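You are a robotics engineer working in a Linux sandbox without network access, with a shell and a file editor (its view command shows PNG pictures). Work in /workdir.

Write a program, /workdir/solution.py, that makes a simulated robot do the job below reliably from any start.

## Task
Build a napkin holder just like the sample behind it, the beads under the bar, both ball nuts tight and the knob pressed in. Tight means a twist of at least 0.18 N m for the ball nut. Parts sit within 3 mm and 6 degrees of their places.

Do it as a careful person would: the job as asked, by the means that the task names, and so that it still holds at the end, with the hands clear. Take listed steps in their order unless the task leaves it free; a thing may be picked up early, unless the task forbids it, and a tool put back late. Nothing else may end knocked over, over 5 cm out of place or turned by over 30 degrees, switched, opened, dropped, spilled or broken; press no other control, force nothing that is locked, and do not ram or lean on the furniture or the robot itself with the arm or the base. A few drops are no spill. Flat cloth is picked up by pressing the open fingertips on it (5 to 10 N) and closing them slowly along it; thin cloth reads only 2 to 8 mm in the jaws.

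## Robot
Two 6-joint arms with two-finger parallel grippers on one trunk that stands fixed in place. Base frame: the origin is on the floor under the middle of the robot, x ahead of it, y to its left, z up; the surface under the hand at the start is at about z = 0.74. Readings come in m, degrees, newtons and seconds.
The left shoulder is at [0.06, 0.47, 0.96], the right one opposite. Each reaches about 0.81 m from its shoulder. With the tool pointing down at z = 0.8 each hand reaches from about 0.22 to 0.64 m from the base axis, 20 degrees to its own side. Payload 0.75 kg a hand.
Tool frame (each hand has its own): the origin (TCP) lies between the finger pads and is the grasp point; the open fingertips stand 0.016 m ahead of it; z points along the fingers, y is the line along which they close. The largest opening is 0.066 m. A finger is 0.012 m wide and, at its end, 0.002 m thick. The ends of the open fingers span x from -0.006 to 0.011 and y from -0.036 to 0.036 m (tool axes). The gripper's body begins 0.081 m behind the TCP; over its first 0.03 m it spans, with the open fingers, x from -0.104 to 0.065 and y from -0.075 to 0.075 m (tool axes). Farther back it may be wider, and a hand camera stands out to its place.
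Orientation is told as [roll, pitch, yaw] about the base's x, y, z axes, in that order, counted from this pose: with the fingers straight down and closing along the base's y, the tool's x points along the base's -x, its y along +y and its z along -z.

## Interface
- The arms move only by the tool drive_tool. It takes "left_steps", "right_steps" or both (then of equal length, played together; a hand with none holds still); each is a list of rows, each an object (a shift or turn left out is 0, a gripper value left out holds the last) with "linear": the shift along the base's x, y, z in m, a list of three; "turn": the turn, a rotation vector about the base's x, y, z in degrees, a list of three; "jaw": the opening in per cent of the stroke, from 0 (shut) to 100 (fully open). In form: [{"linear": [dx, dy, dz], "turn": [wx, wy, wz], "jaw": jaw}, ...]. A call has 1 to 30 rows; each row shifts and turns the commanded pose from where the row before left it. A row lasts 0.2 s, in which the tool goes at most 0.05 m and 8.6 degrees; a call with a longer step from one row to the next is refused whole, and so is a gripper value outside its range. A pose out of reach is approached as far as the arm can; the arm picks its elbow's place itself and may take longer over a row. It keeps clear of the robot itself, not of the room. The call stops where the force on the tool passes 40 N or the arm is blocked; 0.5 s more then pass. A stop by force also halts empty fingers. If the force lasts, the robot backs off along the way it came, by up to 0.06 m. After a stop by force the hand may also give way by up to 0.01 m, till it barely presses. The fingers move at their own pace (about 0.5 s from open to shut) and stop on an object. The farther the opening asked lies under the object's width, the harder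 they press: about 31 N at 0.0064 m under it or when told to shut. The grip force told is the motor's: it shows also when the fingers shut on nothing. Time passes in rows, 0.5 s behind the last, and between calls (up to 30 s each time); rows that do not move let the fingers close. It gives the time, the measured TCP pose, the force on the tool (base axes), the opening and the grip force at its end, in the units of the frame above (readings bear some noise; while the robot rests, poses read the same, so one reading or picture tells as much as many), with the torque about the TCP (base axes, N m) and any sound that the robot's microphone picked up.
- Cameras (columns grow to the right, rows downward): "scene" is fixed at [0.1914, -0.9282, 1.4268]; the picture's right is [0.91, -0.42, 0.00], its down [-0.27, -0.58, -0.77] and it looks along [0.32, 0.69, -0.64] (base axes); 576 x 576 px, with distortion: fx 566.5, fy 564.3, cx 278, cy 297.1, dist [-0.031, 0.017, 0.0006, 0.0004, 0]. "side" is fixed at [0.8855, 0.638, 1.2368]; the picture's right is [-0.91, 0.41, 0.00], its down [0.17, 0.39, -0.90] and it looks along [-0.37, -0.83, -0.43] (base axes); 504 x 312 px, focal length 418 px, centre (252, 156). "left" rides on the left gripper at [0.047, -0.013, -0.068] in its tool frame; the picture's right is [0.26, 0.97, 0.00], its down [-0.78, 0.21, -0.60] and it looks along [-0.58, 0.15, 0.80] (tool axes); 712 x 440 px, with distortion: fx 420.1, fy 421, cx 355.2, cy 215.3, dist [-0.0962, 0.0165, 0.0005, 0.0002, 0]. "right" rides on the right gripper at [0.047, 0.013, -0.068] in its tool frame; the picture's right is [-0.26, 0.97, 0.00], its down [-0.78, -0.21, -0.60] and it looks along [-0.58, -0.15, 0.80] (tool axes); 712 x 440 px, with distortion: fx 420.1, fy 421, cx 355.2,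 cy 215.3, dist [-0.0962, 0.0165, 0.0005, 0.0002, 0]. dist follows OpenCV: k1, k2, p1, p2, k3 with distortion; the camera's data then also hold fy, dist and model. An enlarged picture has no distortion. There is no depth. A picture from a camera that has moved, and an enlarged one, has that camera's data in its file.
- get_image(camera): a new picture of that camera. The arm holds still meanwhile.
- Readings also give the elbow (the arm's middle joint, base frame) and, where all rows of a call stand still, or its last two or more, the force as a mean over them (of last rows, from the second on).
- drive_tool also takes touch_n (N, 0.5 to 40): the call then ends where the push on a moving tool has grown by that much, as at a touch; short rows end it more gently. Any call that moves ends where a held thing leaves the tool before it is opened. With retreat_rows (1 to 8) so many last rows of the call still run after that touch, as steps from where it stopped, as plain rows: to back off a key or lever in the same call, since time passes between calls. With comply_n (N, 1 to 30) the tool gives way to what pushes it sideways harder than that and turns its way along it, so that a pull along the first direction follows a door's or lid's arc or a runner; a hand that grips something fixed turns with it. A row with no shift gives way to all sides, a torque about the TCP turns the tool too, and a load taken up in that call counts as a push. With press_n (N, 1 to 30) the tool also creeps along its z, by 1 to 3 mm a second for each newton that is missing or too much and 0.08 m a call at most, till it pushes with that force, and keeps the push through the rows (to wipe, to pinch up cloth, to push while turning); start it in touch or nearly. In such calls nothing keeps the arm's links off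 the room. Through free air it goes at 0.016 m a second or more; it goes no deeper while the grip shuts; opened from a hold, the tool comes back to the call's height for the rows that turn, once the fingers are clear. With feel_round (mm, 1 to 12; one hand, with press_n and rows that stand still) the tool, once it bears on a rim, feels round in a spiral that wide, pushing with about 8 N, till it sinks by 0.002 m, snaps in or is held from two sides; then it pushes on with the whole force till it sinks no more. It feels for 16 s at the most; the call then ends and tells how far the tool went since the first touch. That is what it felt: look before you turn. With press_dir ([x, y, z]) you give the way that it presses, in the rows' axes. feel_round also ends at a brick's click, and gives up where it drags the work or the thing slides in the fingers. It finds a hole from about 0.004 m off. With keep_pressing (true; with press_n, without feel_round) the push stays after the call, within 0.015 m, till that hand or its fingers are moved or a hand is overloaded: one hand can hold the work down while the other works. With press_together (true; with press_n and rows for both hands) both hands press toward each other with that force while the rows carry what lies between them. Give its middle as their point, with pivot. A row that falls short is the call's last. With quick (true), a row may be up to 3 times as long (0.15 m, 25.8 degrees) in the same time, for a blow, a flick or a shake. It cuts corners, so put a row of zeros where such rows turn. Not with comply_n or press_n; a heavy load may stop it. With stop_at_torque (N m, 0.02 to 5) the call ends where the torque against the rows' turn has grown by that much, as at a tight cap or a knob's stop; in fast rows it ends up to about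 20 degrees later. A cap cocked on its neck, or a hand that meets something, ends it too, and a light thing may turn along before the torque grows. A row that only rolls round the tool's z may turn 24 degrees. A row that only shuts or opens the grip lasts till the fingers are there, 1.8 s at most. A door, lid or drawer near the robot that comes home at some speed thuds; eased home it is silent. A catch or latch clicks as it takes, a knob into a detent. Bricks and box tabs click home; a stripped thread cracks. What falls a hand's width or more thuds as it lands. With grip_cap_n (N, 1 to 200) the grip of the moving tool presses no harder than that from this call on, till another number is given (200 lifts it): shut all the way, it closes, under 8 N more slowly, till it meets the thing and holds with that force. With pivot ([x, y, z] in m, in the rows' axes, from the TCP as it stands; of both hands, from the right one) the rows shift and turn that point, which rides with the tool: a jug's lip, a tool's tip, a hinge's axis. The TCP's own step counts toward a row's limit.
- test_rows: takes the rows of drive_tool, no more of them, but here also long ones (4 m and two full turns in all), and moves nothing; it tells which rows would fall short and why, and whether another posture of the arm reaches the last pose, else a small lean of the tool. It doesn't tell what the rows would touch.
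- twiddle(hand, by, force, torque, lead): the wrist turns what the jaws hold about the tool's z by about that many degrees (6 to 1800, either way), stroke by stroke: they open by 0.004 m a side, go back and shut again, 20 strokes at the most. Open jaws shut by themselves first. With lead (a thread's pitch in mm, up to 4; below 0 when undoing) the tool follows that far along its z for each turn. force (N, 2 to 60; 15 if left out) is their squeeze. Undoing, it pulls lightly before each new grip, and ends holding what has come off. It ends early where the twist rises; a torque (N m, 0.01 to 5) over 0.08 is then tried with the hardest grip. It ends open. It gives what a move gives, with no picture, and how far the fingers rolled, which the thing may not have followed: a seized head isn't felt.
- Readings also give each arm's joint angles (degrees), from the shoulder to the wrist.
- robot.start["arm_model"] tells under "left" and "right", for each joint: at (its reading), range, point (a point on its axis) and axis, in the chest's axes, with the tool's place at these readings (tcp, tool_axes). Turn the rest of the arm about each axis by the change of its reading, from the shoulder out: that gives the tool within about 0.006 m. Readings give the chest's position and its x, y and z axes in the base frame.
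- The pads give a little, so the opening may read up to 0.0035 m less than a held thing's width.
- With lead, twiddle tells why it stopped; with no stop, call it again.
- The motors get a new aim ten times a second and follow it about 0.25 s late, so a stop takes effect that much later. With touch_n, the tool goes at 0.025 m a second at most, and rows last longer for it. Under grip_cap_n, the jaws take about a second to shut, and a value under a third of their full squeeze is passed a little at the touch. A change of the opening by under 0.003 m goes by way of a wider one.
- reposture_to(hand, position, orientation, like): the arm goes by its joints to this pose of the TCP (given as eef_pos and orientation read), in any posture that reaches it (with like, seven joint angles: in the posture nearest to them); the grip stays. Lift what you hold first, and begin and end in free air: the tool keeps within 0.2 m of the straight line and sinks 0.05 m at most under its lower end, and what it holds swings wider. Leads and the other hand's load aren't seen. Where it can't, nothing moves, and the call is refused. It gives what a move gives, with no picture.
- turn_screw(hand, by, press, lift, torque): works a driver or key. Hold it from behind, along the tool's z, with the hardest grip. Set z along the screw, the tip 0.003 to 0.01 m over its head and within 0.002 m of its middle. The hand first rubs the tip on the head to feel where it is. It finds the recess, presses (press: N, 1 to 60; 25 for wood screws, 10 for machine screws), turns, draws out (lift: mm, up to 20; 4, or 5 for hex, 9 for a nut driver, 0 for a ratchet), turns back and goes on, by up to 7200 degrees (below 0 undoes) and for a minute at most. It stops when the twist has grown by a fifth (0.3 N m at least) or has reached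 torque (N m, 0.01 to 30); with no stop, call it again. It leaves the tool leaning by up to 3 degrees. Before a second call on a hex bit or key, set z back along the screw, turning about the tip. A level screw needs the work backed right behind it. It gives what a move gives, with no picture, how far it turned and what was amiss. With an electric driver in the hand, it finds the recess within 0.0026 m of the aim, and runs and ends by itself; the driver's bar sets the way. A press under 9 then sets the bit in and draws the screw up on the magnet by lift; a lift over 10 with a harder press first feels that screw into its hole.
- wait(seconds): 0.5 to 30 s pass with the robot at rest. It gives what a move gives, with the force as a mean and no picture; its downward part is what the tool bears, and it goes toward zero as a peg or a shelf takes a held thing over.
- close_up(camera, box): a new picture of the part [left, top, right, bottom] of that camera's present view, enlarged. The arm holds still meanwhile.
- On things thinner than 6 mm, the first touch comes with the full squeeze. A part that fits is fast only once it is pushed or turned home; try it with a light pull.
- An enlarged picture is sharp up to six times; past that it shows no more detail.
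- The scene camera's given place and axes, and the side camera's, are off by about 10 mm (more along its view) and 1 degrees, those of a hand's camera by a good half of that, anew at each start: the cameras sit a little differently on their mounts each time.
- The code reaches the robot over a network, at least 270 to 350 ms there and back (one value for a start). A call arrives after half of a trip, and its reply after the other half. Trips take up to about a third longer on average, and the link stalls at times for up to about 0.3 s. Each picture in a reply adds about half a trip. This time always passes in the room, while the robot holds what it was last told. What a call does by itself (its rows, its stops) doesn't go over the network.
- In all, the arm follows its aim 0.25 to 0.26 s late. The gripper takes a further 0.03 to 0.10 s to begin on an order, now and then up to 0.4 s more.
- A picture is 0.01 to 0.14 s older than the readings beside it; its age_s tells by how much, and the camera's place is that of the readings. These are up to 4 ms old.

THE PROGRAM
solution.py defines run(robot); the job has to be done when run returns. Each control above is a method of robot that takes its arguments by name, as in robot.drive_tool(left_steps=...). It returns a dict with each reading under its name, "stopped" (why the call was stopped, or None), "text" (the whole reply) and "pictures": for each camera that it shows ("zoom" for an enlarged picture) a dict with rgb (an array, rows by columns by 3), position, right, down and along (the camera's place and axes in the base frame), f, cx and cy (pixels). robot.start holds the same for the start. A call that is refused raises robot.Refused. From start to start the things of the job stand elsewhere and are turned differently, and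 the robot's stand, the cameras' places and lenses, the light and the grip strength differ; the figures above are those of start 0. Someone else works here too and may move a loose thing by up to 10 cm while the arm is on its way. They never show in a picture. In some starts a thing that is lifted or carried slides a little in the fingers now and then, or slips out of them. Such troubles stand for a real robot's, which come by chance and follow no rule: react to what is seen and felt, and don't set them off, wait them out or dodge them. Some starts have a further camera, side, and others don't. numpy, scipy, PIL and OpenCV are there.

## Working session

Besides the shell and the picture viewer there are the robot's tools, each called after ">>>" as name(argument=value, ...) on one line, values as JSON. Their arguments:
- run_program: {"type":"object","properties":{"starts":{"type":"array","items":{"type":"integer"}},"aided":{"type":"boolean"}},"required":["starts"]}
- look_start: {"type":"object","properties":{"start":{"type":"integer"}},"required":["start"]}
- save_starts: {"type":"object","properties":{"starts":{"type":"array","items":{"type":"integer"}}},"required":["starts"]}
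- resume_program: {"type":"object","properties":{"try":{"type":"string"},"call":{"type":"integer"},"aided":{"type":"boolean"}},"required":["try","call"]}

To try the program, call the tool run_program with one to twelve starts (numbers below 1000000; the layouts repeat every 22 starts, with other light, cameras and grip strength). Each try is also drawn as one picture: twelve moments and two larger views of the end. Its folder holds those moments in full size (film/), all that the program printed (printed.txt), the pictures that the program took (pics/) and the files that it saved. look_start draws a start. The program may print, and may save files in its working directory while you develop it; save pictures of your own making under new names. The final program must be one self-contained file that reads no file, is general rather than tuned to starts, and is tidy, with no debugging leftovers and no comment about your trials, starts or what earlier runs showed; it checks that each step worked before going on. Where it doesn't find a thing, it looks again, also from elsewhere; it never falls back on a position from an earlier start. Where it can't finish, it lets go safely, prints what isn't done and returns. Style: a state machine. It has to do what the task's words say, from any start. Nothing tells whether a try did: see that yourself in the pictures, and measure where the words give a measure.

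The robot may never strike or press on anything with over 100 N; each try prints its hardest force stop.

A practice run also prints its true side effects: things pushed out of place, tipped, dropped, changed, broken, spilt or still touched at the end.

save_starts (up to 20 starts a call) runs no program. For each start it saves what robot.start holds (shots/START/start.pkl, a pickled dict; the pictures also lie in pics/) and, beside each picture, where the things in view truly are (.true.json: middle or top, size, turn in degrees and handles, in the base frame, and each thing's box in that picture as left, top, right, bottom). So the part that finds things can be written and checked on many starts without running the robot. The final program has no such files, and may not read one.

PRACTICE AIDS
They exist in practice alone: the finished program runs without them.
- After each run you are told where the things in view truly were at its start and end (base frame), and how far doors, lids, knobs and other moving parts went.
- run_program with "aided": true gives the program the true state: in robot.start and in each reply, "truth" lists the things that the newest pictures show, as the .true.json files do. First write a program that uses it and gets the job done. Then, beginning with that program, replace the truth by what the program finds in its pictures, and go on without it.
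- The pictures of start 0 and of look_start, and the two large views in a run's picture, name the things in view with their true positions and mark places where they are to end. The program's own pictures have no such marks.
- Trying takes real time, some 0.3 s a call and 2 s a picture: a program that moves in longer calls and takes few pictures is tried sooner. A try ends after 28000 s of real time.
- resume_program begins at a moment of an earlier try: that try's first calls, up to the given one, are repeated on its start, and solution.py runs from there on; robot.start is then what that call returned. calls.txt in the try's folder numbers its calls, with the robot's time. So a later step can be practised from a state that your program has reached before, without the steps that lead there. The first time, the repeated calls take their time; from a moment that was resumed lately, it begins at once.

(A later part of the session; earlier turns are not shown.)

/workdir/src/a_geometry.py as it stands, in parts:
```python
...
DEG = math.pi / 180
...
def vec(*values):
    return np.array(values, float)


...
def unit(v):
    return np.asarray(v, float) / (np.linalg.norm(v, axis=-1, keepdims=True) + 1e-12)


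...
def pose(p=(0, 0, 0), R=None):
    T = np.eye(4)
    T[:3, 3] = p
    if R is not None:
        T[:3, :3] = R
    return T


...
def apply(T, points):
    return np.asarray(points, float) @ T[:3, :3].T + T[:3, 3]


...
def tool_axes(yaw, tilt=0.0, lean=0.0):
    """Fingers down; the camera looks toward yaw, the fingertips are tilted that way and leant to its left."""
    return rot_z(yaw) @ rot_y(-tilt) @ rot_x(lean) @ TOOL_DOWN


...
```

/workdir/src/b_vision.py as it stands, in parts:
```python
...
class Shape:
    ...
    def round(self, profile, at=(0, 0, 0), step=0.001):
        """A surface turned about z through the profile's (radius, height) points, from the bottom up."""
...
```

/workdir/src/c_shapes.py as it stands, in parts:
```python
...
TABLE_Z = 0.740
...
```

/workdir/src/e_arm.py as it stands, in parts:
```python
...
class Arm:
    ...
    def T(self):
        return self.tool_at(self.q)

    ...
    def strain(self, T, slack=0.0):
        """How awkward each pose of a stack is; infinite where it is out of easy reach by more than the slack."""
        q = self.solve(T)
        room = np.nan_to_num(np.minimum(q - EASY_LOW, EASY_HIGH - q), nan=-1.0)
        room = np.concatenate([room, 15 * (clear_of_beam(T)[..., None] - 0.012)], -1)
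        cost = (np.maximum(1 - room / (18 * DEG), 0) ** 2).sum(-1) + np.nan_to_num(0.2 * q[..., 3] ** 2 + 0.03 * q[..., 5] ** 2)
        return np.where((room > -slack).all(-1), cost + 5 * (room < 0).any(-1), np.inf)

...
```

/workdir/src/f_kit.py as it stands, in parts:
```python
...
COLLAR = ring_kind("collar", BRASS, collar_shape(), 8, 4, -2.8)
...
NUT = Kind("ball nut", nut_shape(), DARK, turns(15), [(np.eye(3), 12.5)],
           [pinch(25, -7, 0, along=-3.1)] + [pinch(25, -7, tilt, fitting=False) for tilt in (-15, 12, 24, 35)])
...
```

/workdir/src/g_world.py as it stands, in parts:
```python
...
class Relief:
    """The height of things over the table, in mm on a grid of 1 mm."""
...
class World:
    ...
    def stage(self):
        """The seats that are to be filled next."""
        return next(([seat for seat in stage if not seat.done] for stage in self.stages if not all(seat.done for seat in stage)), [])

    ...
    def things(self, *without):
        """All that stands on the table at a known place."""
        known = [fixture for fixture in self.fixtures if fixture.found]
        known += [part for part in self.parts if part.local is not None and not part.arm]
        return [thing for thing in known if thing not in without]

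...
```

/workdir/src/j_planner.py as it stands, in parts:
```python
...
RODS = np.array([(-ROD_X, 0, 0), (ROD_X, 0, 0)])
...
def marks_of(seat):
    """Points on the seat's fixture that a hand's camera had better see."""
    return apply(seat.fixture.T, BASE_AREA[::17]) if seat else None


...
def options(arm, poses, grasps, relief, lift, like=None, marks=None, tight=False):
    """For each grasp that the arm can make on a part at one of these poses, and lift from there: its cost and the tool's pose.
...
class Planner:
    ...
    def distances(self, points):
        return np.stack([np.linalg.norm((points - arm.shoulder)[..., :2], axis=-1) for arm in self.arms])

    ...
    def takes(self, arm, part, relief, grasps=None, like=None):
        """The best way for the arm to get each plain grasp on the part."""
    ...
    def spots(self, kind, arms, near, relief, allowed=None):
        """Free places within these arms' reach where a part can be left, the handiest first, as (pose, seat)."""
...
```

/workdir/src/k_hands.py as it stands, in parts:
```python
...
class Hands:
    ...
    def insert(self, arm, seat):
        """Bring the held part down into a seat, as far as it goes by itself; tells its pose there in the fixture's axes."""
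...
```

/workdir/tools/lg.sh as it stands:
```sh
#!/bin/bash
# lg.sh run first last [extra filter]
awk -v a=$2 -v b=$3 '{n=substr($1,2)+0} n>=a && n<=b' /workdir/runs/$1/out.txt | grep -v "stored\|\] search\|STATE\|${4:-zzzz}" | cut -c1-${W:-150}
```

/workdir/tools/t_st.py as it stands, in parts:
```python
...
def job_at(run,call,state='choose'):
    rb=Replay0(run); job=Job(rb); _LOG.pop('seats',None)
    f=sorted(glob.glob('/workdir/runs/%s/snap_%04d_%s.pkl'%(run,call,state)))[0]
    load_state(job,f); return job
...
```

View /workdir/view/out.png

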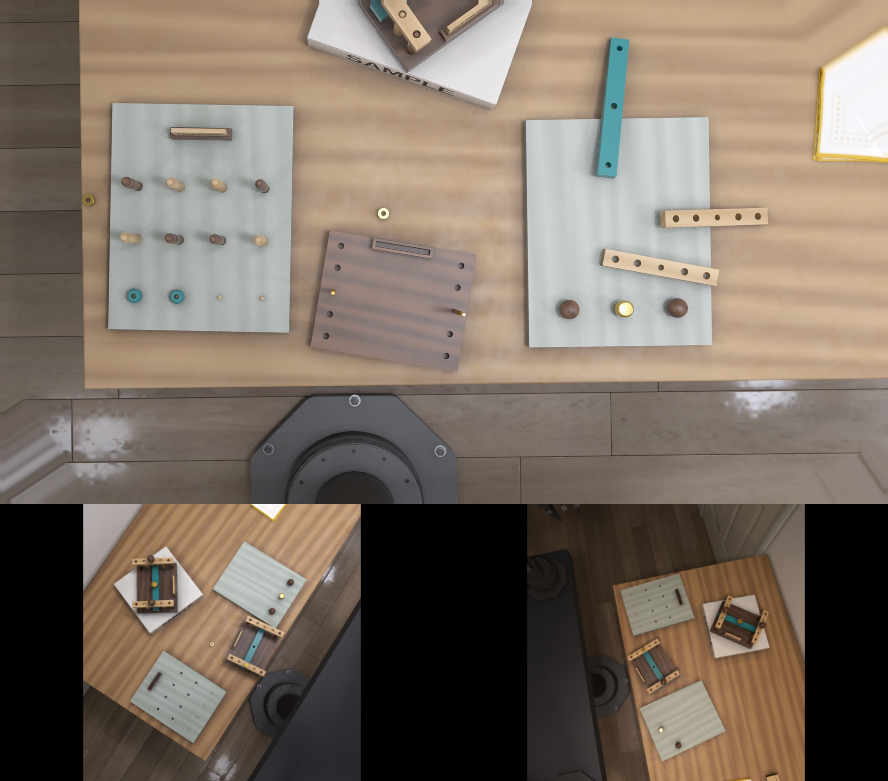

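```bash
cd /workdir/tools; cat > /tmp/q.py <<'EOF'
import sys; sys.path.insert(0,'/workdir/tools')
from t_st import *
job=job_at('029_start4408',1020); w=job.world; pl=job.planner
seat=w.stage[0]; print(seat.T[:3,3],pl.distances(seat.T[:3,3]))
relief=Relief(w.things())
for arm in job.arms:
    print(arm.hand,[round(c,2) for c,_ in options(arm,seat.T@NUT.alike,NUT.grasps[:1],relief,seat.entries[0]+.005,marks=marks_of(seat)).values()])
    for z in (0.0,0.03,0.112): 
        print(z,[round(max([d for d in np.arange(.5,.75,.002) if np.isfinite(arm.strain(pose(vec(*(arm.shoulder+d*unit(vec(.4,0,0)-arm.shoulder*vec(0,1,0)))[:2],TABLE_Z+z+.015),tool_axes(math.atan2(-arm.shoulder[1],.4),t*DEG))[None]))[0]]+[0]),3) for t in (0,12,24,35,45)])
print([ (T[:3,3].round(3),pl.distances(T[:3,3]).round(3)) for T,_ in pl.spots(NUT,job.arms,seat.T[:3,3],relief)])
job=job_at('029_start4412',133); w=job.world; pl=job.planner
p=[p for p in w.parts if p.kind is COLLAR and abs(p.T[1,3])<.1][0]; print(p.T[:3,3],pl.distances(p.T[:3,3]),apply(w.base.T,RODS))
for name,rel in (('all',Relief(w.things(p))),('nobase',Relief(w.things(p,w.base)))):
    print(name,[(a.hand,min([m.cost for m in pl.takes(a,p,rel).values()]+[99])) for a in job.arms])
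EOF
python3 /tmp/q.py; grep -n "OFFSET" -A400 ../runs/029_start4400/out.txt | grep -v "stored\|\] search\|STATE\|look\|\] go " | cut -c1-140 | head -90
```

```text
[0.42 0.05 0.85] [0.56 0.63]
left [np.float64(0.33)]
0.0 [np.float64(0.572), np.float64(0.612), np.float64(0.648), np.float64(0.672), np.float64(0.688)]
0.03 [np.float64(0.58), np.float64(0.62), np.float64(0.656), np.float64(0.684), np.float64(0.702)]
0.112 [np.float64(0.576), np.float64(0.62), np.float64(0.662), np.float64(0.696), np.float64(0.724)]
right []
0.0 [np.float64(0.568), np.float64(0.608), np.float64(0.644), np.float64(0.67), np.float64(0.684)]
0.03 [np.float64(0.576), np.float64(0.616), np.float64(0.654), np.float64(0.68), np.float64(0.7)]
0.112 [np.float64(0.574), np.float64(0.616), np.float64(0.658), np.float64(0.694), np.float64(0.72)]
[(array([0.38, 0.09, 0.75]), array([0.5 , 0.65])), (array([0.48, 0.01, 0.77]), array([0.62, 0.65])), (array([ 0.5 , -0.01,  0.77]), array([0.66, 0.63])), (array([0.41, 0.1 , 0.75]), array([0.51, 0.67])), (array([0.56, 0.  , 0.75]), array([0.69, 0.69])), (array([0.55, 0.04, 0.75]), array([0.65, 0.71])), (array([0.59, 0.  , 0.75]), array([0.71, 0.71])), (array([0.53, 0.07, 0.75]), array([0.61, 0.72])), (array([0.57, 0.03, 0.75]), array([0.68, 0.72])), (array([ 0.57, -0.03,  0.75]), array([0.72, 0.68]))]
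[ 0.57 -0.03  0.74] [0.72 0.67] [[ 0.44 -0.2   0.76]
 [ 0.43 -0.04  0.76]]
all [('left', 99), ('right', 99)]
nobase [('left', 99), ('right', np.float64(3.2800375313209393))]
958:[778] OFFSET [-1.01  0.01 24.11] [-0.4 -1.1  1.1]
959-[780] second [0.1  0.33 5.24] [ 1.3 -0.3  2.4]
960-[781] sink [0.95 0.67 1.2 ] [ 0.  -1.6  9.1] 0.0
961-[782] second [0.65 0.65 1.13] [-4.  -3.1  7.8]
962-[783] second [1.14 0.37 1.07] [-0.3 -1.9  6.6]
963-[784] second [1.1  0.74 1.04] [ 1.5 -1.4 11.4]
964-[785] second [1.39 0.66 1.05] [-2.  -1.4  8.9]
965-[786] second [1.76 0.69 0.73] [ 2.9 -0.5  9.8]
966-[787] second [1.72 1.01 0.89] [ 1.2 -1.8  9.5]
967-[788] second [-0.37  1.05 -5.57] [ 1.3 -0.1  1.5]
968-[788] second [-0.37  1.05 -0.57] [ 1.3 -0.1  1.5]
969-[789] sink [-0.35  0.68 -2.18] [ 0.2 -0.1  0.7] 2.5
970-[790] sink [-0.43  0.62 -2.98] [2.6 0.7 1.2] 5.0
971-[791] sink [-0.77 -0.19 -5.6 ] [2.7 0.5 2.3] 7.5
972-[793] in [-0.96 -0.53  0.03  0.04  0.21 -0.2 ] [2.5 0.5 4.1]
973-[793] before [ 545.9  -203.41  839.18]
974-[794] push [ 546.05 -203.96  839.46] [ 6.5  2.4 23.4]
977-[798] inspect rail 0.86 0.88/197 [-0.63 -0.56 -0.28 -0.04 -0.56 -0.5 ]
978-[798] CHECK rail -0.3
980-[798] MOVE rail right 0.3/0.4 True [ 0.32 -0.29  0.75] [ 0.39 -0.19  0.83]
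984-[801] refind rail 0.99 0.99/185 [-0.53 -1.76 -0.08  0.12 -0.57 -0.13]
985-[801]   other 0.99 0.99 0.99/185 [-0.59 -1.83  0.05  0.13 -0.28 -0.14]
986-[804]   settle 2 [-0.31  0.8  -0.4 ] [-0.19  0.07  0.04]
987-[805] down [ 0.22 -0.81 -0.34 -0.04 -0.24 -0.12] [0.5 0.2 1.8]
988-[806] grip 21.1 32.9 [-0.36 -0.89 -0.77 -0.06 -0.38 -0.06] [ 2.1 -0.5  7.2]
989-[807] lift [ 1.54  0.71 22.02 -0.01 -0.74  0.02] [ 0.5 -0.7 -3.2]
993-[809] hold rail [(0.91, 181)] [ 0.14  0.13 -0.08  0.02  0.2  -0.08]
995-[811] hold rail [(0.92, 178)] [ 1.19  0.28 -1.52 -0.45  0.21  0.18]
996-[815]   settle 4 [-0.02 -0.52 -0.4 ] [ 0.12 -0.1   0.08]
997-[816] sink [-0.07  0.01 -4.15] [-0.9 -0.1  2.3] 0.0
998-[817] second [-0.03 -0.08  5.34] [ 0.8 -0.4  2.4]
999-[818] sink [ 0.01 -0.15  1.39] [-2.5 -3.8 14.3] 0.0
1000-[819] second [ 1.08 -0.31  1.57] [-3.4 -2.9 13.2]
1001-[820] second [ 0.67 -0.17  1.56] [-2.9 -3.1  9.7]
1002-[821] second [ 0.94 -0.22  1.72] [-1.8 -4.4 12.3]
1003-[822] second [1.16 0.16 2.02] [-2.7 -3.8 11.6]
1004-[823] second [0.74 0.08 1.39] [-3.5 -4.7 11.3]
1005-[824] second [0.81 0.16 1.57] [-3.9 -4.3 12.4]
1006-[825] second [0.99 0.27 1.59] [-1.8 -3.4 10. ]
1007-[826] second [0.97 0.32 1.83] [-3.5 -4.6 11.1]
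1008-[827] second [0.92 0.45 1.62] [-2.1 -3.   9.3]
1009-[828] TROUBLE the rail does not go over the spindles
1012-[829]   ! right stopped in row 13 (right hand): the held thing left the tool; the commanded pose is now the measured one {'stopped in r
1013-[829] TROUBLE the rail slipped out of the fingers
1017-[841] confirm base 0.80/1130 [-2.31  1.66 -1.46 -0.06 -0.24 -0.04]
1018-[841] confirm rack 0.93/347 [ 0.23  1.36 -1.59  0.07  0.05  0.07]
1019-[841] confirm tray 0.99/249 [-0.24  0.37 -0.64 -0.01  0.09  0.03]
1026-[843] inspect rail 0.11 0.12/301 [-0.17  0.13  0.88 -0.1  -1.94  0.16]
1032-[846] inspect rail 0.22 0.27/132 [ 0.83 -0.6  -0.62  4.38  2.23 -0.97]
1037-[849] inspect rail 0.07 0.09/188 [-0.11 -0.55  3.    1.44 -0.91 -0.17]
1042-[851] inspect rail 0.00 0.00/0 [0. 0. 0. 0. 0. 0.]
1047-[853] inspect rail 0.21 0.21/122 [ 0.    0.61  0.65 -3.49 -0.53  0.2 ]
1052-[855] inspect rail 0.03 0.04/15 [ 0.14 -0.07  0.85 -0.24  0.4   0.2 ]
1055-[855] MOVE rail right 0.0/0.1 True [ 0.4  -0.24  0.81] [ 0.38 -0.19  0.83]
1059-[857] refind rail 0.35 0.38/192 [-5.33 -0.66 -0.15  0.71  1.25  0.01]
1060-[857]   other 0.61 0.62 0.92/82 [  2.44  17.58  10.1   80.79  15.58 -44.32]
1062-[857] MOVE rail right 0.2/7.0 False [ 0.41 -0.22  0.82] [ 0.47 -0.43  0.77]
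1066-[860] refind rail 0.51 0.66/102 [-1.03  3.64 -0.1  -1.45 -1.36 -2.13]
1067-[860]   other 0.61 0.53 0.54/196 [-20.84  -4.29  17.72 -45.09 -36.5   18.09]
1068-[862]   settle 1 [1.29 0.38 1.05] [ 0.19 -0.26 -0.11]
1069-[864]   settle 1 [-0.19  0.07  0.49] [-0.07 -0.08 -0.2 ]
1070-[865] down [-0.08  0.22  0.36 -0.07  0.06  0.03] [0.4 0.7 1.5]
1071-[866] grip 0.0 25.8 [-0.32  0.55  0.29  0.06  0.13  0.22] [ 1.1 -0.4  1.2]
1072-[867] TROUBLE the fingers did not close on the rail
1076-[879] confirm base 0.78/1033 [-0.32  0.78 -1.52 -0.03 -0.25 -0.2 ]
1077-[879] confirm rack 0.93/346 [-0.36  0.92 -1.43  0.07  0.07  0.02]
1078-[879] confirm tray 0.99/249 [-0.04  0.45 -0.5  -0.    0.09  0.05]
1080-[879] MOVE rail right 0.4/7.3 False [ 0.41 -0.22  0.82] [ 0.47 -0.43  0.77]
1084-[881] refind rail 0.43 0.63/91 [-0.58  2.35 -0.06 -0.75 -0.52 -1.05]
1085-[881]   other 0.53 0.28 0.58/209 [ -0.03 -16.84 -48.54   2.91 -37.68   3.79]
1086-[881] TROUBLE a rail is not where it was
1090-[893] confirm base 0.79/1144 [-0.44  0.52 -1.3  -0.06 -0.23 -0.19]
1091-[893] confirm rack 0.93/347 [-0.4   1.04 -1.33  0.07  0.07  0.04]
1092-[893] confirm tray 0.99/249 [-0.16  0.4  -0.57 -0.01  0.1   0.04]
1099-[895] inspect rail 0.18 0.20/264 [ 0.66 -0.11  0.62  0.35 -0.16 -1.26]
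1105-[898] inspect rail 0.00 0.00/0 [0. 0. 0. 0. 0. 0.]
1111-[901] inspect rail 0.22 0.22/219 [-0.2   0.12 -2.43 -1.02 -0.    0.05]
1116-[903] inspect rail 0.00 0.00/0 [0. 0. 0. 0. 0. 0.]
1121-[905] inspect rail 0.00 0.00/0 [0. 0. 0. 0. 0. 0.]
1126-[907] inspect rail 0.11 0.11/135 [ 0.2  -0.09 -2.03 -0.11  1.18  0.16]
1131-[909] inspect rail 0.17 0.20/256 [ 0.01  0.3  -6.18 -3.34  0.57 -0.1 ]
1136-[911] inspect rail 0.13 0.15/199 [-0.19 -0.53 -4.48  3.06  0.99 -0.11]
1141-[913] inspect rail 0.00 0.00/0 [0. 0. 0. 0. 0. 0.]
1145-[915] inspect rail 0.00 0.00/0 [0. 0. 0. 0. 0. 0.]
1149-[917] inspect rail 0.00 0.00/0 [0. 0. 0. 0. 0. 0.]
1154-[919] inspect rail 0.26 0.30/140 [-0.47  0.21  1.18  0.31 -1.52 -0.4 ]
1160-[922] inspect rail 0.04 0.07/16 [-0.05 -0.1   0.8   0.72 -0.43 -0.04]
1165-[924] inspect rail 0.00 0.00/0 [0. 0. 0. 0. 0. 0.]
1171-[927] inspect rail 0.00 0.00/0 [0. 0. 0. 0. 0. 0.]
1177-[930] inspect rail 0.00 0.00/0 [0. 0. 0. 0. 0. 0.]
```

```bash
cd /workdir; for s in 4402 4404 4406 4410 4411; do echo "== $s"; grep "second\|OFFSET\|\] sink\|\] in \|hold rail" runs/029_start$s/out.txt | awk '/hold rail/{h=$0; f=1; next} f{print} /\] in /{f=0}' | sed 's/  */ /g' | cut -c1-80 | paste - - ; done; grep -n "def rail_shape" -A14 src/c_shapes.py; grep -n "def base_shape" -A18 src/c_shapes.py;  grep -n "def spindle_shape" -A12 src/c_shapes.py; grep -n "^ROD\|^HOLES\|^TABLE\|^SLOT" src/c_shapes.py
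```

```text
== 4402
[557] sink [-0.31 -0.32 -2.45] [3.2 3.5 0.7] 0.0	[558] sink [-0.2 -0.6 -5.6] [ 3.3 3.3 -0.1] 2.5
[559] OFFSET [-1.71 -0.39 24.58] [6.1 5.1 0.5]	[561] second [-1.8 0.03 5.38] [4.3 1.6 1.3]
[562] sink [-2.06 0.19 -0.32] [2.5 1.6 5. ] 0.0	[563] sink [-2.1 0.15 -0.32] [ 1.6 -0.3 3.9] 2.5
[564] sink [-2.11 0.11 -0.31] [-1.4 -1.8 5.8] 5.0	[565] sink [-1.85 -0.1 -0.34] [2.9 2.8 8.2] 7.5
[566] second [-2.31 0.05 -0.28] [ 0. -1.7 8.1]	[567] second [-2.04 -0.24 0.01] [ 2.7 -0.1 6.5]
[568] second [-2.29 0.04 -0.05] [3.2 1.5 9.6]	[569] second [-2.39 0.01 -0.31] [ 0.7 -2.1 6.9]
[570] second [-2.65 -0.3 -0.36] [ 1.6 0.3 10.2]	[571] second [-2.86 0.31 -0.05] [ 0.2 -1.2 10.1]
[572] second [-4.19 -0.36 -0.33] [-0.2 -0.8 9.4]	[573] second [-6.71 0.34 -8.52] [ 0.1 -0.9 1. ]
[573] second [-6.71 0.34 -3.52] [ 0.1 -0.9 1. ]	[575] in [-6.58 -0.02 0.07 0.33 0.76 -0.19] [0.7 1.3 1.3]
[666] sink [ 0. 0.14 -4.1 ] [0. 0.8 2.2] 0.0	[667] second [-0.46 -0.25 4.68] [0.2 0.1 1.1]
[668] sink [-0.24 -0.03 -3.27] [1.1 0.7 1.9] 0.0	[669] sink [-0.82 -0.36 -5.21] [0.4 0.1 1.5] 2.5
[669] second [-0.82 -0.36 -0.21] [0.4 0.1 1.5]	[670] sink [-1.42 -0.68 -1.28] [1. 0.2 1.7] 2.5
[671] sink [-1.53 -0.8 -1.89] [1.7 0. 1.7] 5.0	[672] sink [-1.41 -0.67 -3.1 ] [3.7 1. 2.7] 7.5
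[674] in [-1.73 -1. 0.73 -0.21 0.2 -0.3 ] [-0.2 -0.2 8.2]	
== 4404
[389] sink [-0.17 0.55 -3.71] [0. 0. 1.5] 0.0	[390] OFFSET [-1.13 -0.47 27.33] [1.3 1.6 1.5]
[392] second [-1.07 -0.78 4.95] [ 1.8 -0.1 1.9]	[393] sink [-1. -0.93 0.42] [0.6 0. 8.9] 0.0
[394] second [-2.87 -0.9 -5.17] [1.1 0.4 3.2]	[394] second [-2.87 -0.9 -0.17] [1.1 0.4 3.2]
[395] sink [-2.91 -0.9 -0.21] [ 0.4 -1.2 2.8] 2.5	[396] sink [-3.12 -1.21 -0.48] [1.3 0.5 3.9] 5.0
[397] sink [-2.84 -1.22 -0.65] [0.3 0.7 4.1] 7.5	[398] second [-3.23 -1.52 -1.89] [1.5 1. 5. ]
[399] sink [-3.36 -1.57 -2.66] [0.3 0.7 4.7] 2.5	[400] sink [-3.36 -1.57 -2.7 ] [2.8 2.5 5.1] 5.0
[401] sink [-4.37 -2.29 -4.72] [0.4 0.7 5.2] 7.5	[403] in [-4.47 -1.59 4.36 -0.71 0.68 -0.06] [-1.2 -2.6 18.8]
[445] sink [ 0.11 0.08 -3.72] [ 1.3 -0.2 1.6] 0.0	[446] second [-0.18 0. 5.13] [-0.1 0.2 1.4]
[447] sink [ 0.31 0.26 -0.12] [-0.8 -1.2 10.2] 0.0	[448] second [ 0.76 0.49 -0.4 ] [-0.8 -0.8 8.9]
[449] second [ 1.22 0.38 -0.4 ] [ 0.4 -1.4 11.3]	[450] second [ 1.41 0.7 -0.37] [ 0.8 -1. 10.9]
[451] second [ 1.81 0.61 -0.37] [ 0. -0.5 8.6]	[452] second [ 1.54 0.58 -0.36] [-1.5 -0.9 7.5]
[453] second [ 1.11 0.15 -0.66] [ 0.1 -0.1 10.8]	[454] second [-0.73 -0.99 -4.85] [ 0.3 -3. 1.4]
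[454] second [-0.73 -0.99 0.15] [ 0.3 -3. 1.4]	[455] sink [-0.36 -0.86 -0.37] [ 1.1 -1.9 2.9] 2.5
[456] sink [-1.16 -1.2 -1.29] [ 1.1 -1.3 1.1] 5.0	[457] sink [-1.34 -1.29 -2.25] [ 2.6 -0.6 2.1] 7.5
[458] second [-3.39 -2. -3.94] [ 1.1 -0.6 1.3]	[459] in [-3.43 -2.02 0.52 -0.29 0.62 -0.26] [ 1. -0.5 1.2]
== 4406
[506] sink [-0.01 1.2 -4.62] [1.7 2. 1.2] 0.0	[507] OFFSET [-0.41 -0.34 25.3 ] [-2.3 -3.7 0.7]
[509] second [-0.04 -0.01 5.8 ] [-0.2 0.4 0.6]	[510] sink [-0.37 -0.05 -2.06] [0.4 1.1 1.5] 0.0
[511] sink [-1.01 -0.46 -5.66] [0.2 3.1 2.5] 2.5	[511] second [-1.01 -0.46 -0.66] [0.2 3.1 2.5]
[512] sink [-3.56 -2.47 -5.34] [-1.6 -4.1 0.9] 2.5	[516] in [-2.68 -0.76 1.5 -0.94 0.12 0.42] [-1.2 -0.6 6.4]
[569] sink [-1.8 0.29 -3.76] [1.5 0.3 2.1] 0.0	[570] second [-1.45 0.82 5. ] [1.4 1.1 1.2]
[571] sink [-1.13 1.19 2.6 ] [-1.2 -3.2 11.9] 0.0	[572] second [-0.97 1.34 2.35] [-1. -3.7 12.8]
[573] second [-1.98 0.83 -4.39] [ 0.5 -0.9 1.5]	[573] second [-1.98 0.83 0.61] [ 0.5 -0.9 1.5]
[574] sink [-1.87 0.95 0.49] [2. 1. 1.9] 2.5	[575] sink [-2.18 0.3 -0.91] [ 0.9 -0.7 0.6] 5.0
[576] sink [-2.38 -0.02 -2.51] [2.9 1. 1.7] 7.5	[577] second [-5.33 -1.06 -5.8 ] [1.6 0.7 0.1]
[581] in [-4.06 -1.08 1.4 -0.25 0.78 -0.24] [ 0.8 -1.4 11.6]	
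== 4410
[377] sink [-0.09 0.52 -3.5 ] [ 0.1 -0.1 0.8] 0.0	[378] OFFSET [-0.77 1.91 26.93] [ 0.6 -0.8 1.2]
[379] second [-0.79 1.97 5.33] [ 1.1 -0.6 0.9]	[380] sink [ 0.08 2.42 -0. ] [ 0.8 -1.7 9.6] 0.0
[381] second [ 0.12 2.66 -0.31] [ 1.1 -1.4 10.4]	[382] second [ 0.27 2.44 -0.01] [ 0.1 -1.8 6.8]
[383] second [ 0.3 2.45 -0.01] [ 0. -2.2 7.4]	[384] second [-1.1 2.31 -5.06] [1.5 1.1 0.4]
[384] second [-1.1 2.31 -0.06] [1.5 1.1 0.4]	[385] sink [-1.25 2.24 -0.47] [2.4 0.3 1.2] 2.5
[386] sink [-1.63 1.66 -1.29] [ 1.1 -0.5 1.7] 5.0	[387] sink [-1.89 1.49 -2.26] [3.2 0.8 2.3] 7.5
[388] second [-4.08 1.83 -5.1 ] [-0.7 -1.3 1. ]	[390] in [-4.07 1.5 -0.4 0.3 0.92 0.03] [1.5 0.1 3.9]
[419] sink [-0.05 0.42 -3.82] [-0.2 0.6 1. ] 0.0	[420] second [-0.14 0.77 5.07] [ 0.1 -1.3 1.6]
[421] sink [-0.15 0.74 -2.6 ] [0.8 1.1 1.3] 0.0	[422] sink [-1.44 0.06 -4.22] [1.2 0.7 1.8] 2.5
[422] second [-1.44 0.06 0.78] [1.2 0.7 1.8]	[423] sink [-1.57 -0.12 -0.11] [1.2 0.4 1.9] 2.5
[424] sink [-1.57 -0.12 -0.19] [1.6 0.1 2.2] 5.0	[425] sink [-2.57 -1.28 -2.16] [0.2 0.7 1.2] 7.5
[426] second [-4.06 -1.97 -4.17] [1.9 0.9 1.9]	[428] in [-3.81 -1.91 0.09 -0.55 0.82 0.38] [0.8 0.2 1.4]
== 4411
[137] sink [ 0.01 -0.5 -0.06] [1.3 0. 2.8] 0.0	[138] sink [-1.07 -1.31 -3.79] [ 0.3 -0.7 2.2] 2.5
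[140] in [ 0.02 -0.63 0.68 0.08 0.14 0.69] [1. 0.2 4.5]	[570] sink [ 0.84 0.18 -2.36] [1.1 0. 0.3] 0.0
[571] sink [-0.03 -0.34 -5.7 ] [1.8 0.4 1.8] 2.5	[573] second [-1.03 -0.09 4. ] [-1.2 -1.6 0.8]
[574] sink [-0.63 0. -2.41] [2. 0.9 1.5] 0.0	[575] sink [-0.64 -0.13 -4.49] [3.7 1.1 2.3] 2.5
[575] second [-0.64 -0.13 0.51] [3.7 1.1 2.3]	[576] sink [-1.12 0.21 -0.18] [2.8 0.9 2.3] 2.5
[577] sink [-3.3 -2.56 -5.62] [ 0. -0.4 0.5] 5.0	[581] in [-2.78 -1.04 0.81 -0.6 0.69 -0.03] [ 0.2 -0.7 3.7]
[607] sink [ 0.16 0.09 -0.81] [1.2 0. 1.9] 0.0	[608] sink [-0.17 0.47 -2.89] [1.2 0.5 0.9] 2.5
[609] sink [-0.87 0.06 -3.88] [1.2 0.7 1.7] 5.0	[610] second [-0.71 -0.11 5.17] [1.4 0.9 1.8]
[611] sink [-0.94 0.26 0.17] [ 0.3 -1.2 10.2] 0.0	[612] second [-1.08 0.09 0.17] [-0.1 -1.3 9.4]
[613] second [-2.58 -1.38 -5.79] [0.4 0.3 1.3]	[613] second [-2.58 -1.38 -0.79] [0.4 0.3 1.3]
[614] sink [-2.48 -1.3 -1.96] [1.6 0.8 1.6] 2.5	[615] sink [-2.85 -1.66 -3.16] [ 1.5 -0.5 2.6] 5.0
[616] sink [-3.15 -2.1 -4.27] [3.3 2.3 2.1] 7.5	[617] in [-3.21 -2.3 0.6 -0.32 0.18 0.26] [2.7 1.4 2.4]
80:def rail_shape():
81-    return strip_shape(75, 11, [(0, 3.6), (-31, 4.2), (31, 4.2), (-60, 4.2), (60, 4.2)])
82-
83-
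84-def bar_shape():
85-    return strip_shape(94, 12, [(0, 3.6), (-80, 3.8), (80, 3.8)])
86-
87-
88-def plate_shape():
89-    return Shape().box(mm(-35, -3, -14), mm(35, 3, 14))
90-
91-
92-def nut_shape():
93-    shape = Shape().ball(mm(0, 0, 0), 12.5 * MM, -10.3 * MM).round(mm((7, -12.5), (7, -10.4)), step=0.0005)
94-    shape.circle(mm(0, 0, -12.5), 7 * MM, -1, n=28).circle(mm(0, 0, -12.5), 3.2 * MM, -1, hole=True)
26:def base_shape():
27-    shape = block_shape(98, 78, 20)
28-    for x in (-ROD_X, ROD_X):
29-        for y in HOLES_Y:
30-            shape.circle(vec(x, y, 0), 4 * MM, hole=True)
31-        shape.round(mm((2.75, 2), (2.75, 90.5), (1.8, 91.5)), (x, 0, 0), 0.002).post(2.9 * MM, 0, ROD_TOP, (x, 0, 0))
32-        shape.circle(vec(x, 0, ROD_TOP), 1.8 * MM, n=10)
33-    return shape
34-
35-
36-def block_shape(half_x, half_y, height):
37-    return Shape().box(mm(-half_x, -half_y, -height), mm(half_x, half_y, 0), bottom=False, step=0.004)
38-
39-
40-def peg_shape():
41-    return Shape().post(2.5 * MM, 0, 10 * MM)
42-
43-
44-def spindle_shape():
44:def spindle_shape():
45-    half = [(6.45, 13.3), (6.15, 15.3), (5, 19.4), (6.15, 23.4), (6.5, 25.4), (6.5, 30)]
46-    tenon = [(4, 30), (4, 39), (2.5, 40.5)]
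47-    shape = Shape().round(mm(*[(r, -z) for r, z in half[::-1]], *half))
48-    shape.round(mm(*tenon)).round(mm(*[(r, -z) for r, z in tenon[::-1]]))
49-    for k in (-1, 1):
50-        shape.circle(mm(0, 0, 30 * k), 6.5 * MM, k).circle(mm(0, 0, 40.5 * k), 2.5 * MM, k, n=10)
51-        shape.post(6.5 * MM, 24.5 * MM * k, 30 * MM * k)
52-    return shape.post(6.5 * MM, -15 * MM, 15 * MM).post(5.3 * MM, -25 * MM, 25 * MM).post(4 * MM, -40 * MM, 40 * MM)
53-
54-
55-def collar_shape():
56-    shape = Shape().round(mm((7.3, -4), (8, -3.3), (8, 3.3), (7.3, 4)), step=0.0007)
5:TABLE_Z = 0.740
8:ROD_X, ROD_TOP = 80 * MM, 91.5 * MM
9:HOLES_Y = vec(-60, -31, 31, 60) * MM
10:SLOT_Y = -70 * MM
```

```bash
cd /workdir; grep -n "MOVE\|TROUBLE\|CHECK" runs/029_start4400/out.txt | cut -c1-110 | awk -F'[][]' '$2>330 && $2<800' | sed 's/^[0-9]*://' | head -50; W=130 tools/lg.sh 029_start4400 700 775 "look\|\] go \|settle\|confirm" | tail -42
```

```text
[353] TROUBLE the pale spindle is not in its place
[420] MOVE pale spindle left 0.2/6.1 False [0.55 0.12 0.79] [0.48 0.01 0.79]
[462] MOVE pale spindle right 0.7/1.6 True [0.48 0.01 0.79] [ 0.55 -0.24  0.79]
[489] CHECK pale spindle -0.3
[489] MOVE pale spindle left 2.0/3.6 True [0.55 0.06 0.79] [ 0.39 -0.16  0.79]
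[519] CHECK pale spindle -0.2
[519] MOVE pale spindle left 6.7/13.5 False [0.6  0.28 0.75] [ 0.39 -0.14  0.79]
[522] TROUBLE a pale spindle is not where it was
[538] MOVE pale spindle left 6.0/12.5 False [0.45 0.04 0.76] [ 0.39 -0.14  0.79]
[561] MOVE pale spindle right 0.4/0.7 True [ 0.39 -0.14  0.79] [ 0.55 -0.17  0.79]
[584] CHECK pale spindle -0.6
[584] MOVE dark spindle left 1.7/2.7 True [0.55 0.18 0.79] [ 0.39 -0.14  0.79]
[631] CHECK dark spindle 0.1
[631] MOVE dark spindle left 0.2/6.6 False [0.48 0.12 0.79] [0.48 0.01 0.79]
[657] MOVE dark spindle right 0.9/2.1 True [0.48 0.01 0.79] [ 0.55 -0.14  0.79]
[679] CHECK dark spindle -0.9
[679] MOVE name plate left 4.4/9.6 False [0.62 0.09 0.77] [ 0.35 -0.09  0.75]
[699] MOVE name plate right 0.0/0.7 True [ 0.35 -0.09  0.75] [ 0.46 -0.27  0.78]
[713] TROUBLE the name plate slipped out of the fingers
[714] TROUBLE stopped in row 2 (right hand): the held thing left the tool; the commanded pose is now the m
[726] MOVE name plate right 0.1/0.3 True [ 0.47 -0.27  0.79] [ 0.46 -0.27  0.78]
[757] CHECK name plate 0.6
[757] MOVE rail right 0.2/0.3 True [ 0.45 -0.6   0.76] [ 0.55 -0.2   0.83]
[798] CHECK rail -0.3
[798] MOVE rail right 0.3/0.4 True [ 0.32 -0.29  0.75] [ 0.39 -0.19  0.83]
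[703] refind name plate 0.99 1.00/55 [-0.51 -0.58 -0.08  0.09  0.    0.77]
[710] down [ 0.19  0.94  0.08  0.33 -0.09 -0.25] [1.  1.1 1.3]
[711] grip 4.7 33.1 [-0.38  0.55 -0.6   0.09 -0.11 -0.34] [-0.1 -1.6  2.6]
[712] lift [-0.75  0.61 19.81 -0.11  0.16 -0.4 ] [-0.5 -0.9 -2.6]
[713] TROUBLE the name plate slipped out of the fingers
[714]   ! right stopped in row 2 (right hand): the held thing left the tool; the commanded pose is now the measured one {'stopped 
[714] TROUBLE stopped in row 2 (right hand): the held thing left the tool; the commanded pose is now the measured one
[726] MOVE name plate right 0.1/0.3 True [ 0.47 -0.27  0.79] [ 0.46 -0.27  0.78]
[728] refind name plate 0.82 0.86/55 [ 0.58  6.13  0.03 -0.83  0.66 -0.29]
[734] down [ 0.82  1.   -0.76  0.13 -0.2  -0.27] [ 0.4 -0.1  1.5]
[735] grip 4.9 32.8 [ 0.72  0.57 -1.37 -0.02 -0.16 -0.21] [ 0.  -0.7  3.1]
[736] lift [ 0.98  0.42 20.65 -0.17 -0.11 -0.14] [ 0.  -0.5 -1.5]
[738] hold name plate [(0.52, 78), (0.97, 70)] [ 5.85 -0.17  8.31 -0.69 -2.56 -0.06]
[740] hold name plate [(0.95, 71)] [-0.18  0.02  0.41 -0.18 -0.23  0.01]
[747] sink [ 0.51 -0.11 -2.12] [1.  0.1 1.3] 0.0
[748] sink [-0.3  -0.82 -3.55] [-1.  -2.1  4.3] 2.5
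[752] in [ 0.92 -0.6   1.03 -0.03 -0.22  0.  ] [-2.4 -2.9 13.7]
[752] before [ 469.79 -268.32  805.92]
[753] push [ 470.13 -267.76  806.01] [-2.1 -1.  17.4]
[757] inspect name plate 0.97 0.99/75 [ 0.37 -0.59  0.58  1.22  1.62  0.55]
[757] CHECK name plate 0.6
[757] MOVE rail right 0.2/0.3 True [ 0.45 -0.6   0.76] [ 0.55 -0.2   0.83]
[759] refind rail 0.92 0.95/196 [-1.55 -2.2   0.34  2.82 -1.17 -2.08]
[759]   other 0.99 0.94 0.96/197 [-1.6  -2.33  0.07  2.73 -1.39 -2.12]
[764] down [-0.46 -0.21  0.71  0.15 -0.04 -0.17] [ 0.3 -0.3  1.1]
[765] grip 21.6 32.7 [-0.33 -0.3   0.35  0.11 -0.18 -0.17] [ 1.6 -0.9  3.4]
[766] lift [ 1.34 -0.59 23.45  0.09  0.04 -0.22] [-0.8  0.4 -3.2]
[769] hold rail [(0.88, 182)] [-0.63  0.35 -0.13  0.04 -0.42  0.12]
[771] hold rail [(0.88, 184)] [-0.45 -0.05  0.41  0.19  0.11 -0.03]
[775] sink [ 0.64  0.2  -0.05] [ 1.4 -1.1  2.2] 0.0
```

View /workdir/runs/029_start4400/film.png

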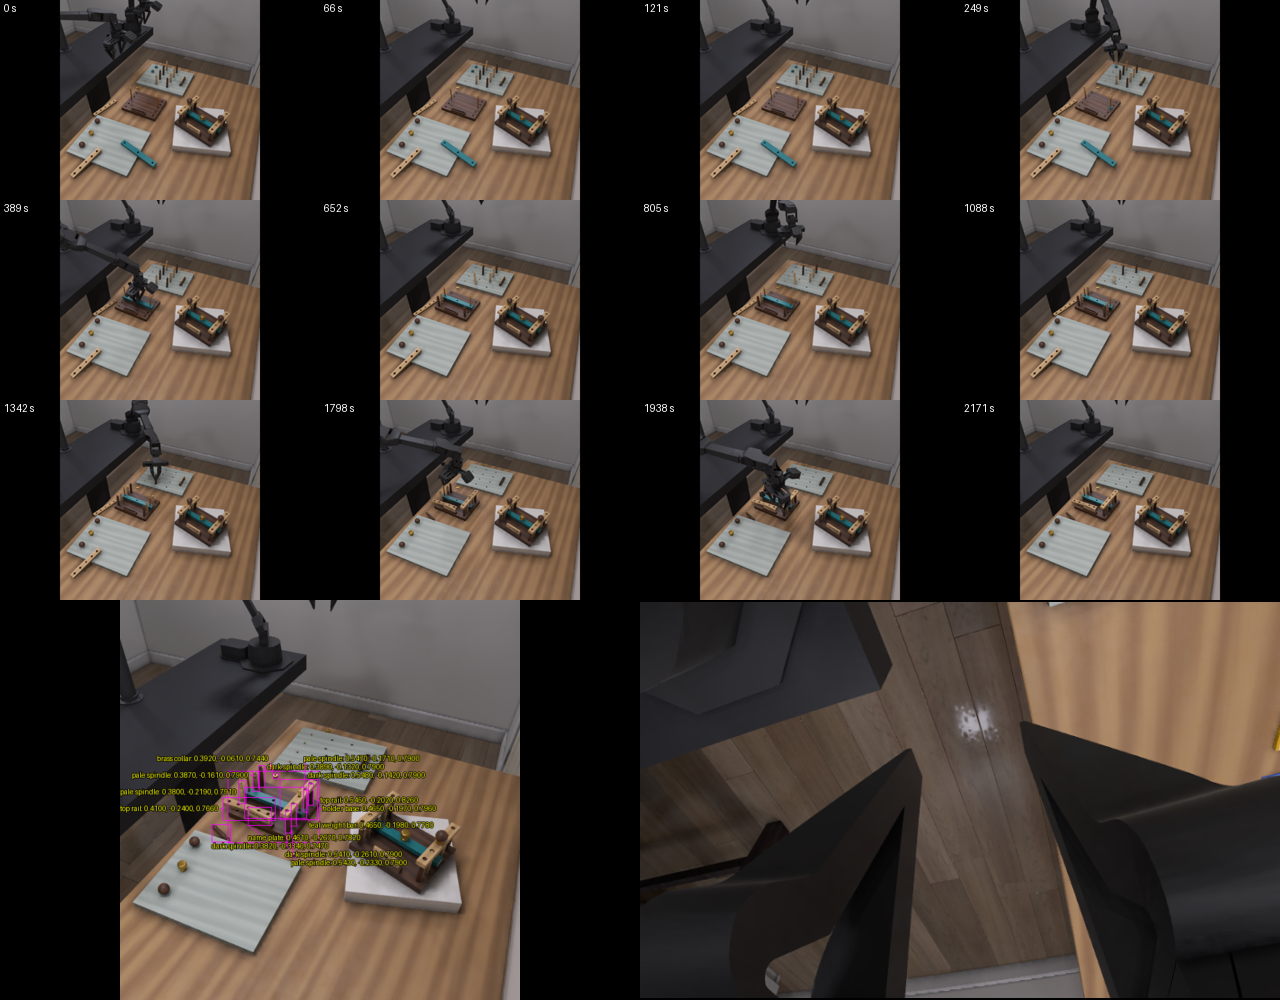

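```bash
cd /workdir; for s in 4409 4411 4413 4401 4410; do echo "== $s"; n=$(grep -n "MOVE knob" runs/029_start$s/out.txt | tail -1 | cut -d: -f1); tail -n +$n runs/029_start$s/out.txt | grep -v "look\|\] go \|settle\|STATE\|refind\|other\|lift\|inspect" | sed 's/  */ /g' | cut -c1-150; done; grep -n "def knob_shape" -A10 src/c_shapes.py
```

```text
== 4409
[732] MOVE knob right 0.0/0.1 True [ 0.4 -0.39 0.76] [ 0.45 -0.1 0.78]
[741] down [ 1.63 0.66 0.33 0.07 -0.16 -0.57] [0.8 0.2 1.6]
[742] grip 20.3 32.8 [ 1.61 0.7 -0.35 0.05 -0.27 -0.59] [-0.5 -0.7 4.4]
[745] hold knob [(0.95, 52)] [ 0.05 -0.02 0.44 -0.5 0.37 0.06]
[747] hold knob [(0.85, 56)] [ 0.27 -0.03 -0.64 0.36 0.72 -0.05]
[749] sink [ 0.92 1.14 -0.23] [ 0. -0.1 4.8] 0.0
[750] sink [ 0.96 0.91 -0.27] [-2.1 -2.7 7. ] 2.5
[753] hold knob [(0.87, 56)] [ 0.13 0.05 -0.25 0.02 -0.11 0. ]
[755] sink [-1. 0.2 -2.94] [1.1 0.2 1.1] 0.0
[756] sink [-1.68 -0.45 -4.59] [0.7 0.9 1.1] 2.5
[758] ! right None {'heard': 'snap'} [-2.2 -2.1 3.6] w 20.3
[759] in [-1.98 -0.5 0.08 -0.16 0.12 -0.2 ] [ 0.1 -1.6 4.2]
[759] before [446.1 -99.06 812.34]
[760] push [446.42 -99.11 812.34] [ 0.3 -0.5 20.7]
[764] CHECK knob -0.2
[773] down [-0. 1.49 0.99 0.05 -0.51 0.28] [0.4 0.7 8.4]
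[774] push [444.87 -99.13 823.35] [ 2.2 1.3 26.2]
[777] CHECK knob 1.5
[783] down [-0.04 -0.72 -0.18 -0.01 0.19 -0.21] [1.7 0.3 1.4]
[784] push [ 444.96 -100.62 823.46] [ 3.4 2.3 24.5]
[787] CHECK knob 1.5
== 4411
[869] MOVE knob right 0.0/0.0 True [ 0.39 -0.36 0.76] [ 0.41 -0.13 0.78]
[875] down [ 0.47 0.05 -0.21 0.1 -0.25 -0.11] [ 1.1 -0.3 0.6]
[876] grip 20.3 30.6 [ 0.05 -0.06 -0.59 0.1 -0.24 -0.1 ] [ 1.4 -0.8 5.3]
[879] hold knob [(0.89, 42)] [ 0.01 -0.29 0.09 0.17 0.02 -0. ]
[881] hold knob [(0.86, 42)] [-0.02 0.04 -0.19 -0.17 -0.07 0. ]
[882] sink [ 0.3 0.11 -3.74] [1.6 0.6 1.4] 0.0
[884] ! right None {'heard': 'snap'} [ 0.7 -0.3 1.9] w 20.3
[884] in [ 0.33 0.27 -0.04 0.29 -0.01 -0.6 ] [ 0.7 -0.3 1.9]
[884] before [ 408.22 -128.29 811.26]
[885] push [ 407.78 -128.21 811. ] [ 3.3 3.4 21.2]
[889] CHECK knob 0.9
[896] down [-0.27 -0.15 0.71 0.18 0.07 0.21] [1.3 0.7 1. ]
[897] push [ 404.62 -131.39 823.5 ] [ 3.9 2.7 24.5]
[900] CHECK knob 1.3
[906] down [-0.01 1.41 -0.15 0.12 0.01 -0.12] [ 0.4 -0.7 3.9]
[907] push [ 404.93 -130.04 823.2 ] [ 4.4 2.8 23.2]
[910] CHECK knob 0.6
== 4413
[949] MOVE knob right 0.0/0.0 True [ 0.38 -0.34 0.76] [ 0.41 -0.11 0.78]
[957] down [-0.51 0.54 -0.52 0.1 -0.04 -0.09] [0.8 0.2 2.5]
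[958] grip 20.6 27.1 [-0.63 0.34 -0.87 0.08 -0.11 -0.05] [1.5 0.3 7.4]
[961] hold knob [(0.87, 39)] [ 0.81 -0.24 -0.08 -0.02 0.35 0.01]
[963] hold knob [(0.86, 41)] [ 0.07 -0.03 -0.1 -0.07 -0.06 -0. ]
[969] sink [ 0.17 0.54 -3.92] [0. 0.6 2.1] 0.0
[972] ! right None {'heard': 'snap'} [0.9 0. 3.3] w 20.6
[972] in [-0.16 0.82 0.26 0.28 -0.18 -0.13] [0.9 0. 3.3]
[972] before [ 415.07 -109.31 811.25]
[973] push [ 414.52 -109.96 806.88] [ 1.7 2.2 16.9]
[977] CHECK knob 0.9
[987] down [ 0.91 0.4 0.9 0.23 0.1 -0.27] [-0.8 -3.3 8.3]
[988] push [ 414.93 -111.39 824.15] [-0.5 0.8 24.8]
[991] CHECK knob 1.7
[994] CHECK knob 2.2
[998] down [-0.33 1.99 -0.03 0.02 -0.18 -0.33] [ 0.4 -0.3 3. ]
[999] push [ 412.83 -110.16 824.18] [ 4.8 3.6 24.3]
[1002] CHECK knob 0.9
== 4401
[669] MOVE knob right 0.6/0.7 True [ 0.31 -0.43 0.76] [ 0.36 -0.15 0.78]
[674] down [-0.21 -0.28 -0.37 -0.08 0.02 -0.32] [ 0.2 -0.2 1.8]
[675] grip 20.6 33.1 [-0.41 -0.01 -0.42 -0.1 0.01 -0.03] [ 0.7 -0.3 1.1]
[678] hold knob [(0.88, 58)] [ 0.05 -0.13 0.42 -0.1 0.64 0.01]
[680] hold knob [(0.84, 59)] [ 0.04 0.09 0.04 -0.39 0.27 0.06]
[683] sink [-0.24 0.41 -1.67] [ 0.2 -0.1 3.1] 0.0
[684] sink [-1.65 -0.92 -5.52] [1.3 0. 0.4] 2.5
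[686] in [-1.54 -1.01 0.24 -0.29 0.03 0. ] [ 0. -1.2 3.1]
[686] before [ 364. -147.11 813.28]
[687] ! right None {'heard': 'snap'} [ 4.1 5.6 18.7] w 20.6
[687] push [ 364.2 -146.46 812.09] [ 4.1 5.6 18.7]
[691] CHECK knob -0.5
== 4410
[660] MOVE knob right 0.0/0.0 True [ 0.38 -0.51 0.76] [ 0.39 -0.23 0.78]
[666] down [-0.46 0.74 0.67 -0.09 0.06 -0.03] [-0.2 0. 2.1]
[667] grip 20.4 32.7 [-0.45 0.51 0.12 -0.06 0.05 -0.18] [ 0.1 -0.3 6.1]
[670] hold knob [(0.98, 39)] [ 0.09 -0.11 -0.16 -0.2 -0.04 0. ]
[672] hold knob [(0.92, 39)] [-0.08 -0.1 0.02 0.14 -0.3 0. ]
[675] sink [ 0.54 0.27 -4.1 ] [0.4 0.3 1.4] 0.0
[677] in [ 0.05 0.56 0.63 -0.02 -0.17 0.09] [1.3 0.1 4.5]
[677] before [ 397.63 -228.05 812.61]
[678] ! right None {'heard': 'snap'} [ 3.9 0.8 18.6] w 20.4
[678] push [ 397.31 -228.28 811.59] [ 3.9 0.8 18.6]
[682] CHECK knob 0.4
100:def knob_shape():
101-    crown = [(7.9 + 3 * math.cos(a), 20 + 3 * math.sin(a)) for a in np.linspace(0, 1.4, 36)]
102-    shape = Shape().round(mm((2.8, -8), (3.8, -7), (3.8, 0))).round(mm((8, 0), (8, 3), (5, 6), (5, 10), (10.9, 13), *crown))
103-    outward = vec(1, 0, 0)
104-    shape.rim(0, 8 * MM, -UP, outward).rim(13 * MM, 10.9 * MM, vec(1, 0, -2), outward)
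105-    shape.rim(-7 * MM, 3.8 * MM, vec(1, 0, -1), outward).ball(mm(0, 0, 20), 10.9 * MM, 19 * MM, 21.6 * MM)
106-    return shape.post(10.9 * MM, 13 * MM, 21.5 * MM).post(8 * MM, 0, 3 * MM).post(4.5 * MM, -8 * MM, 13 * MM)
107-
108-
109-def finger_edges(width):
110-    """The outline of the two fingers that their own camera sees, in the tool's axes."""
```

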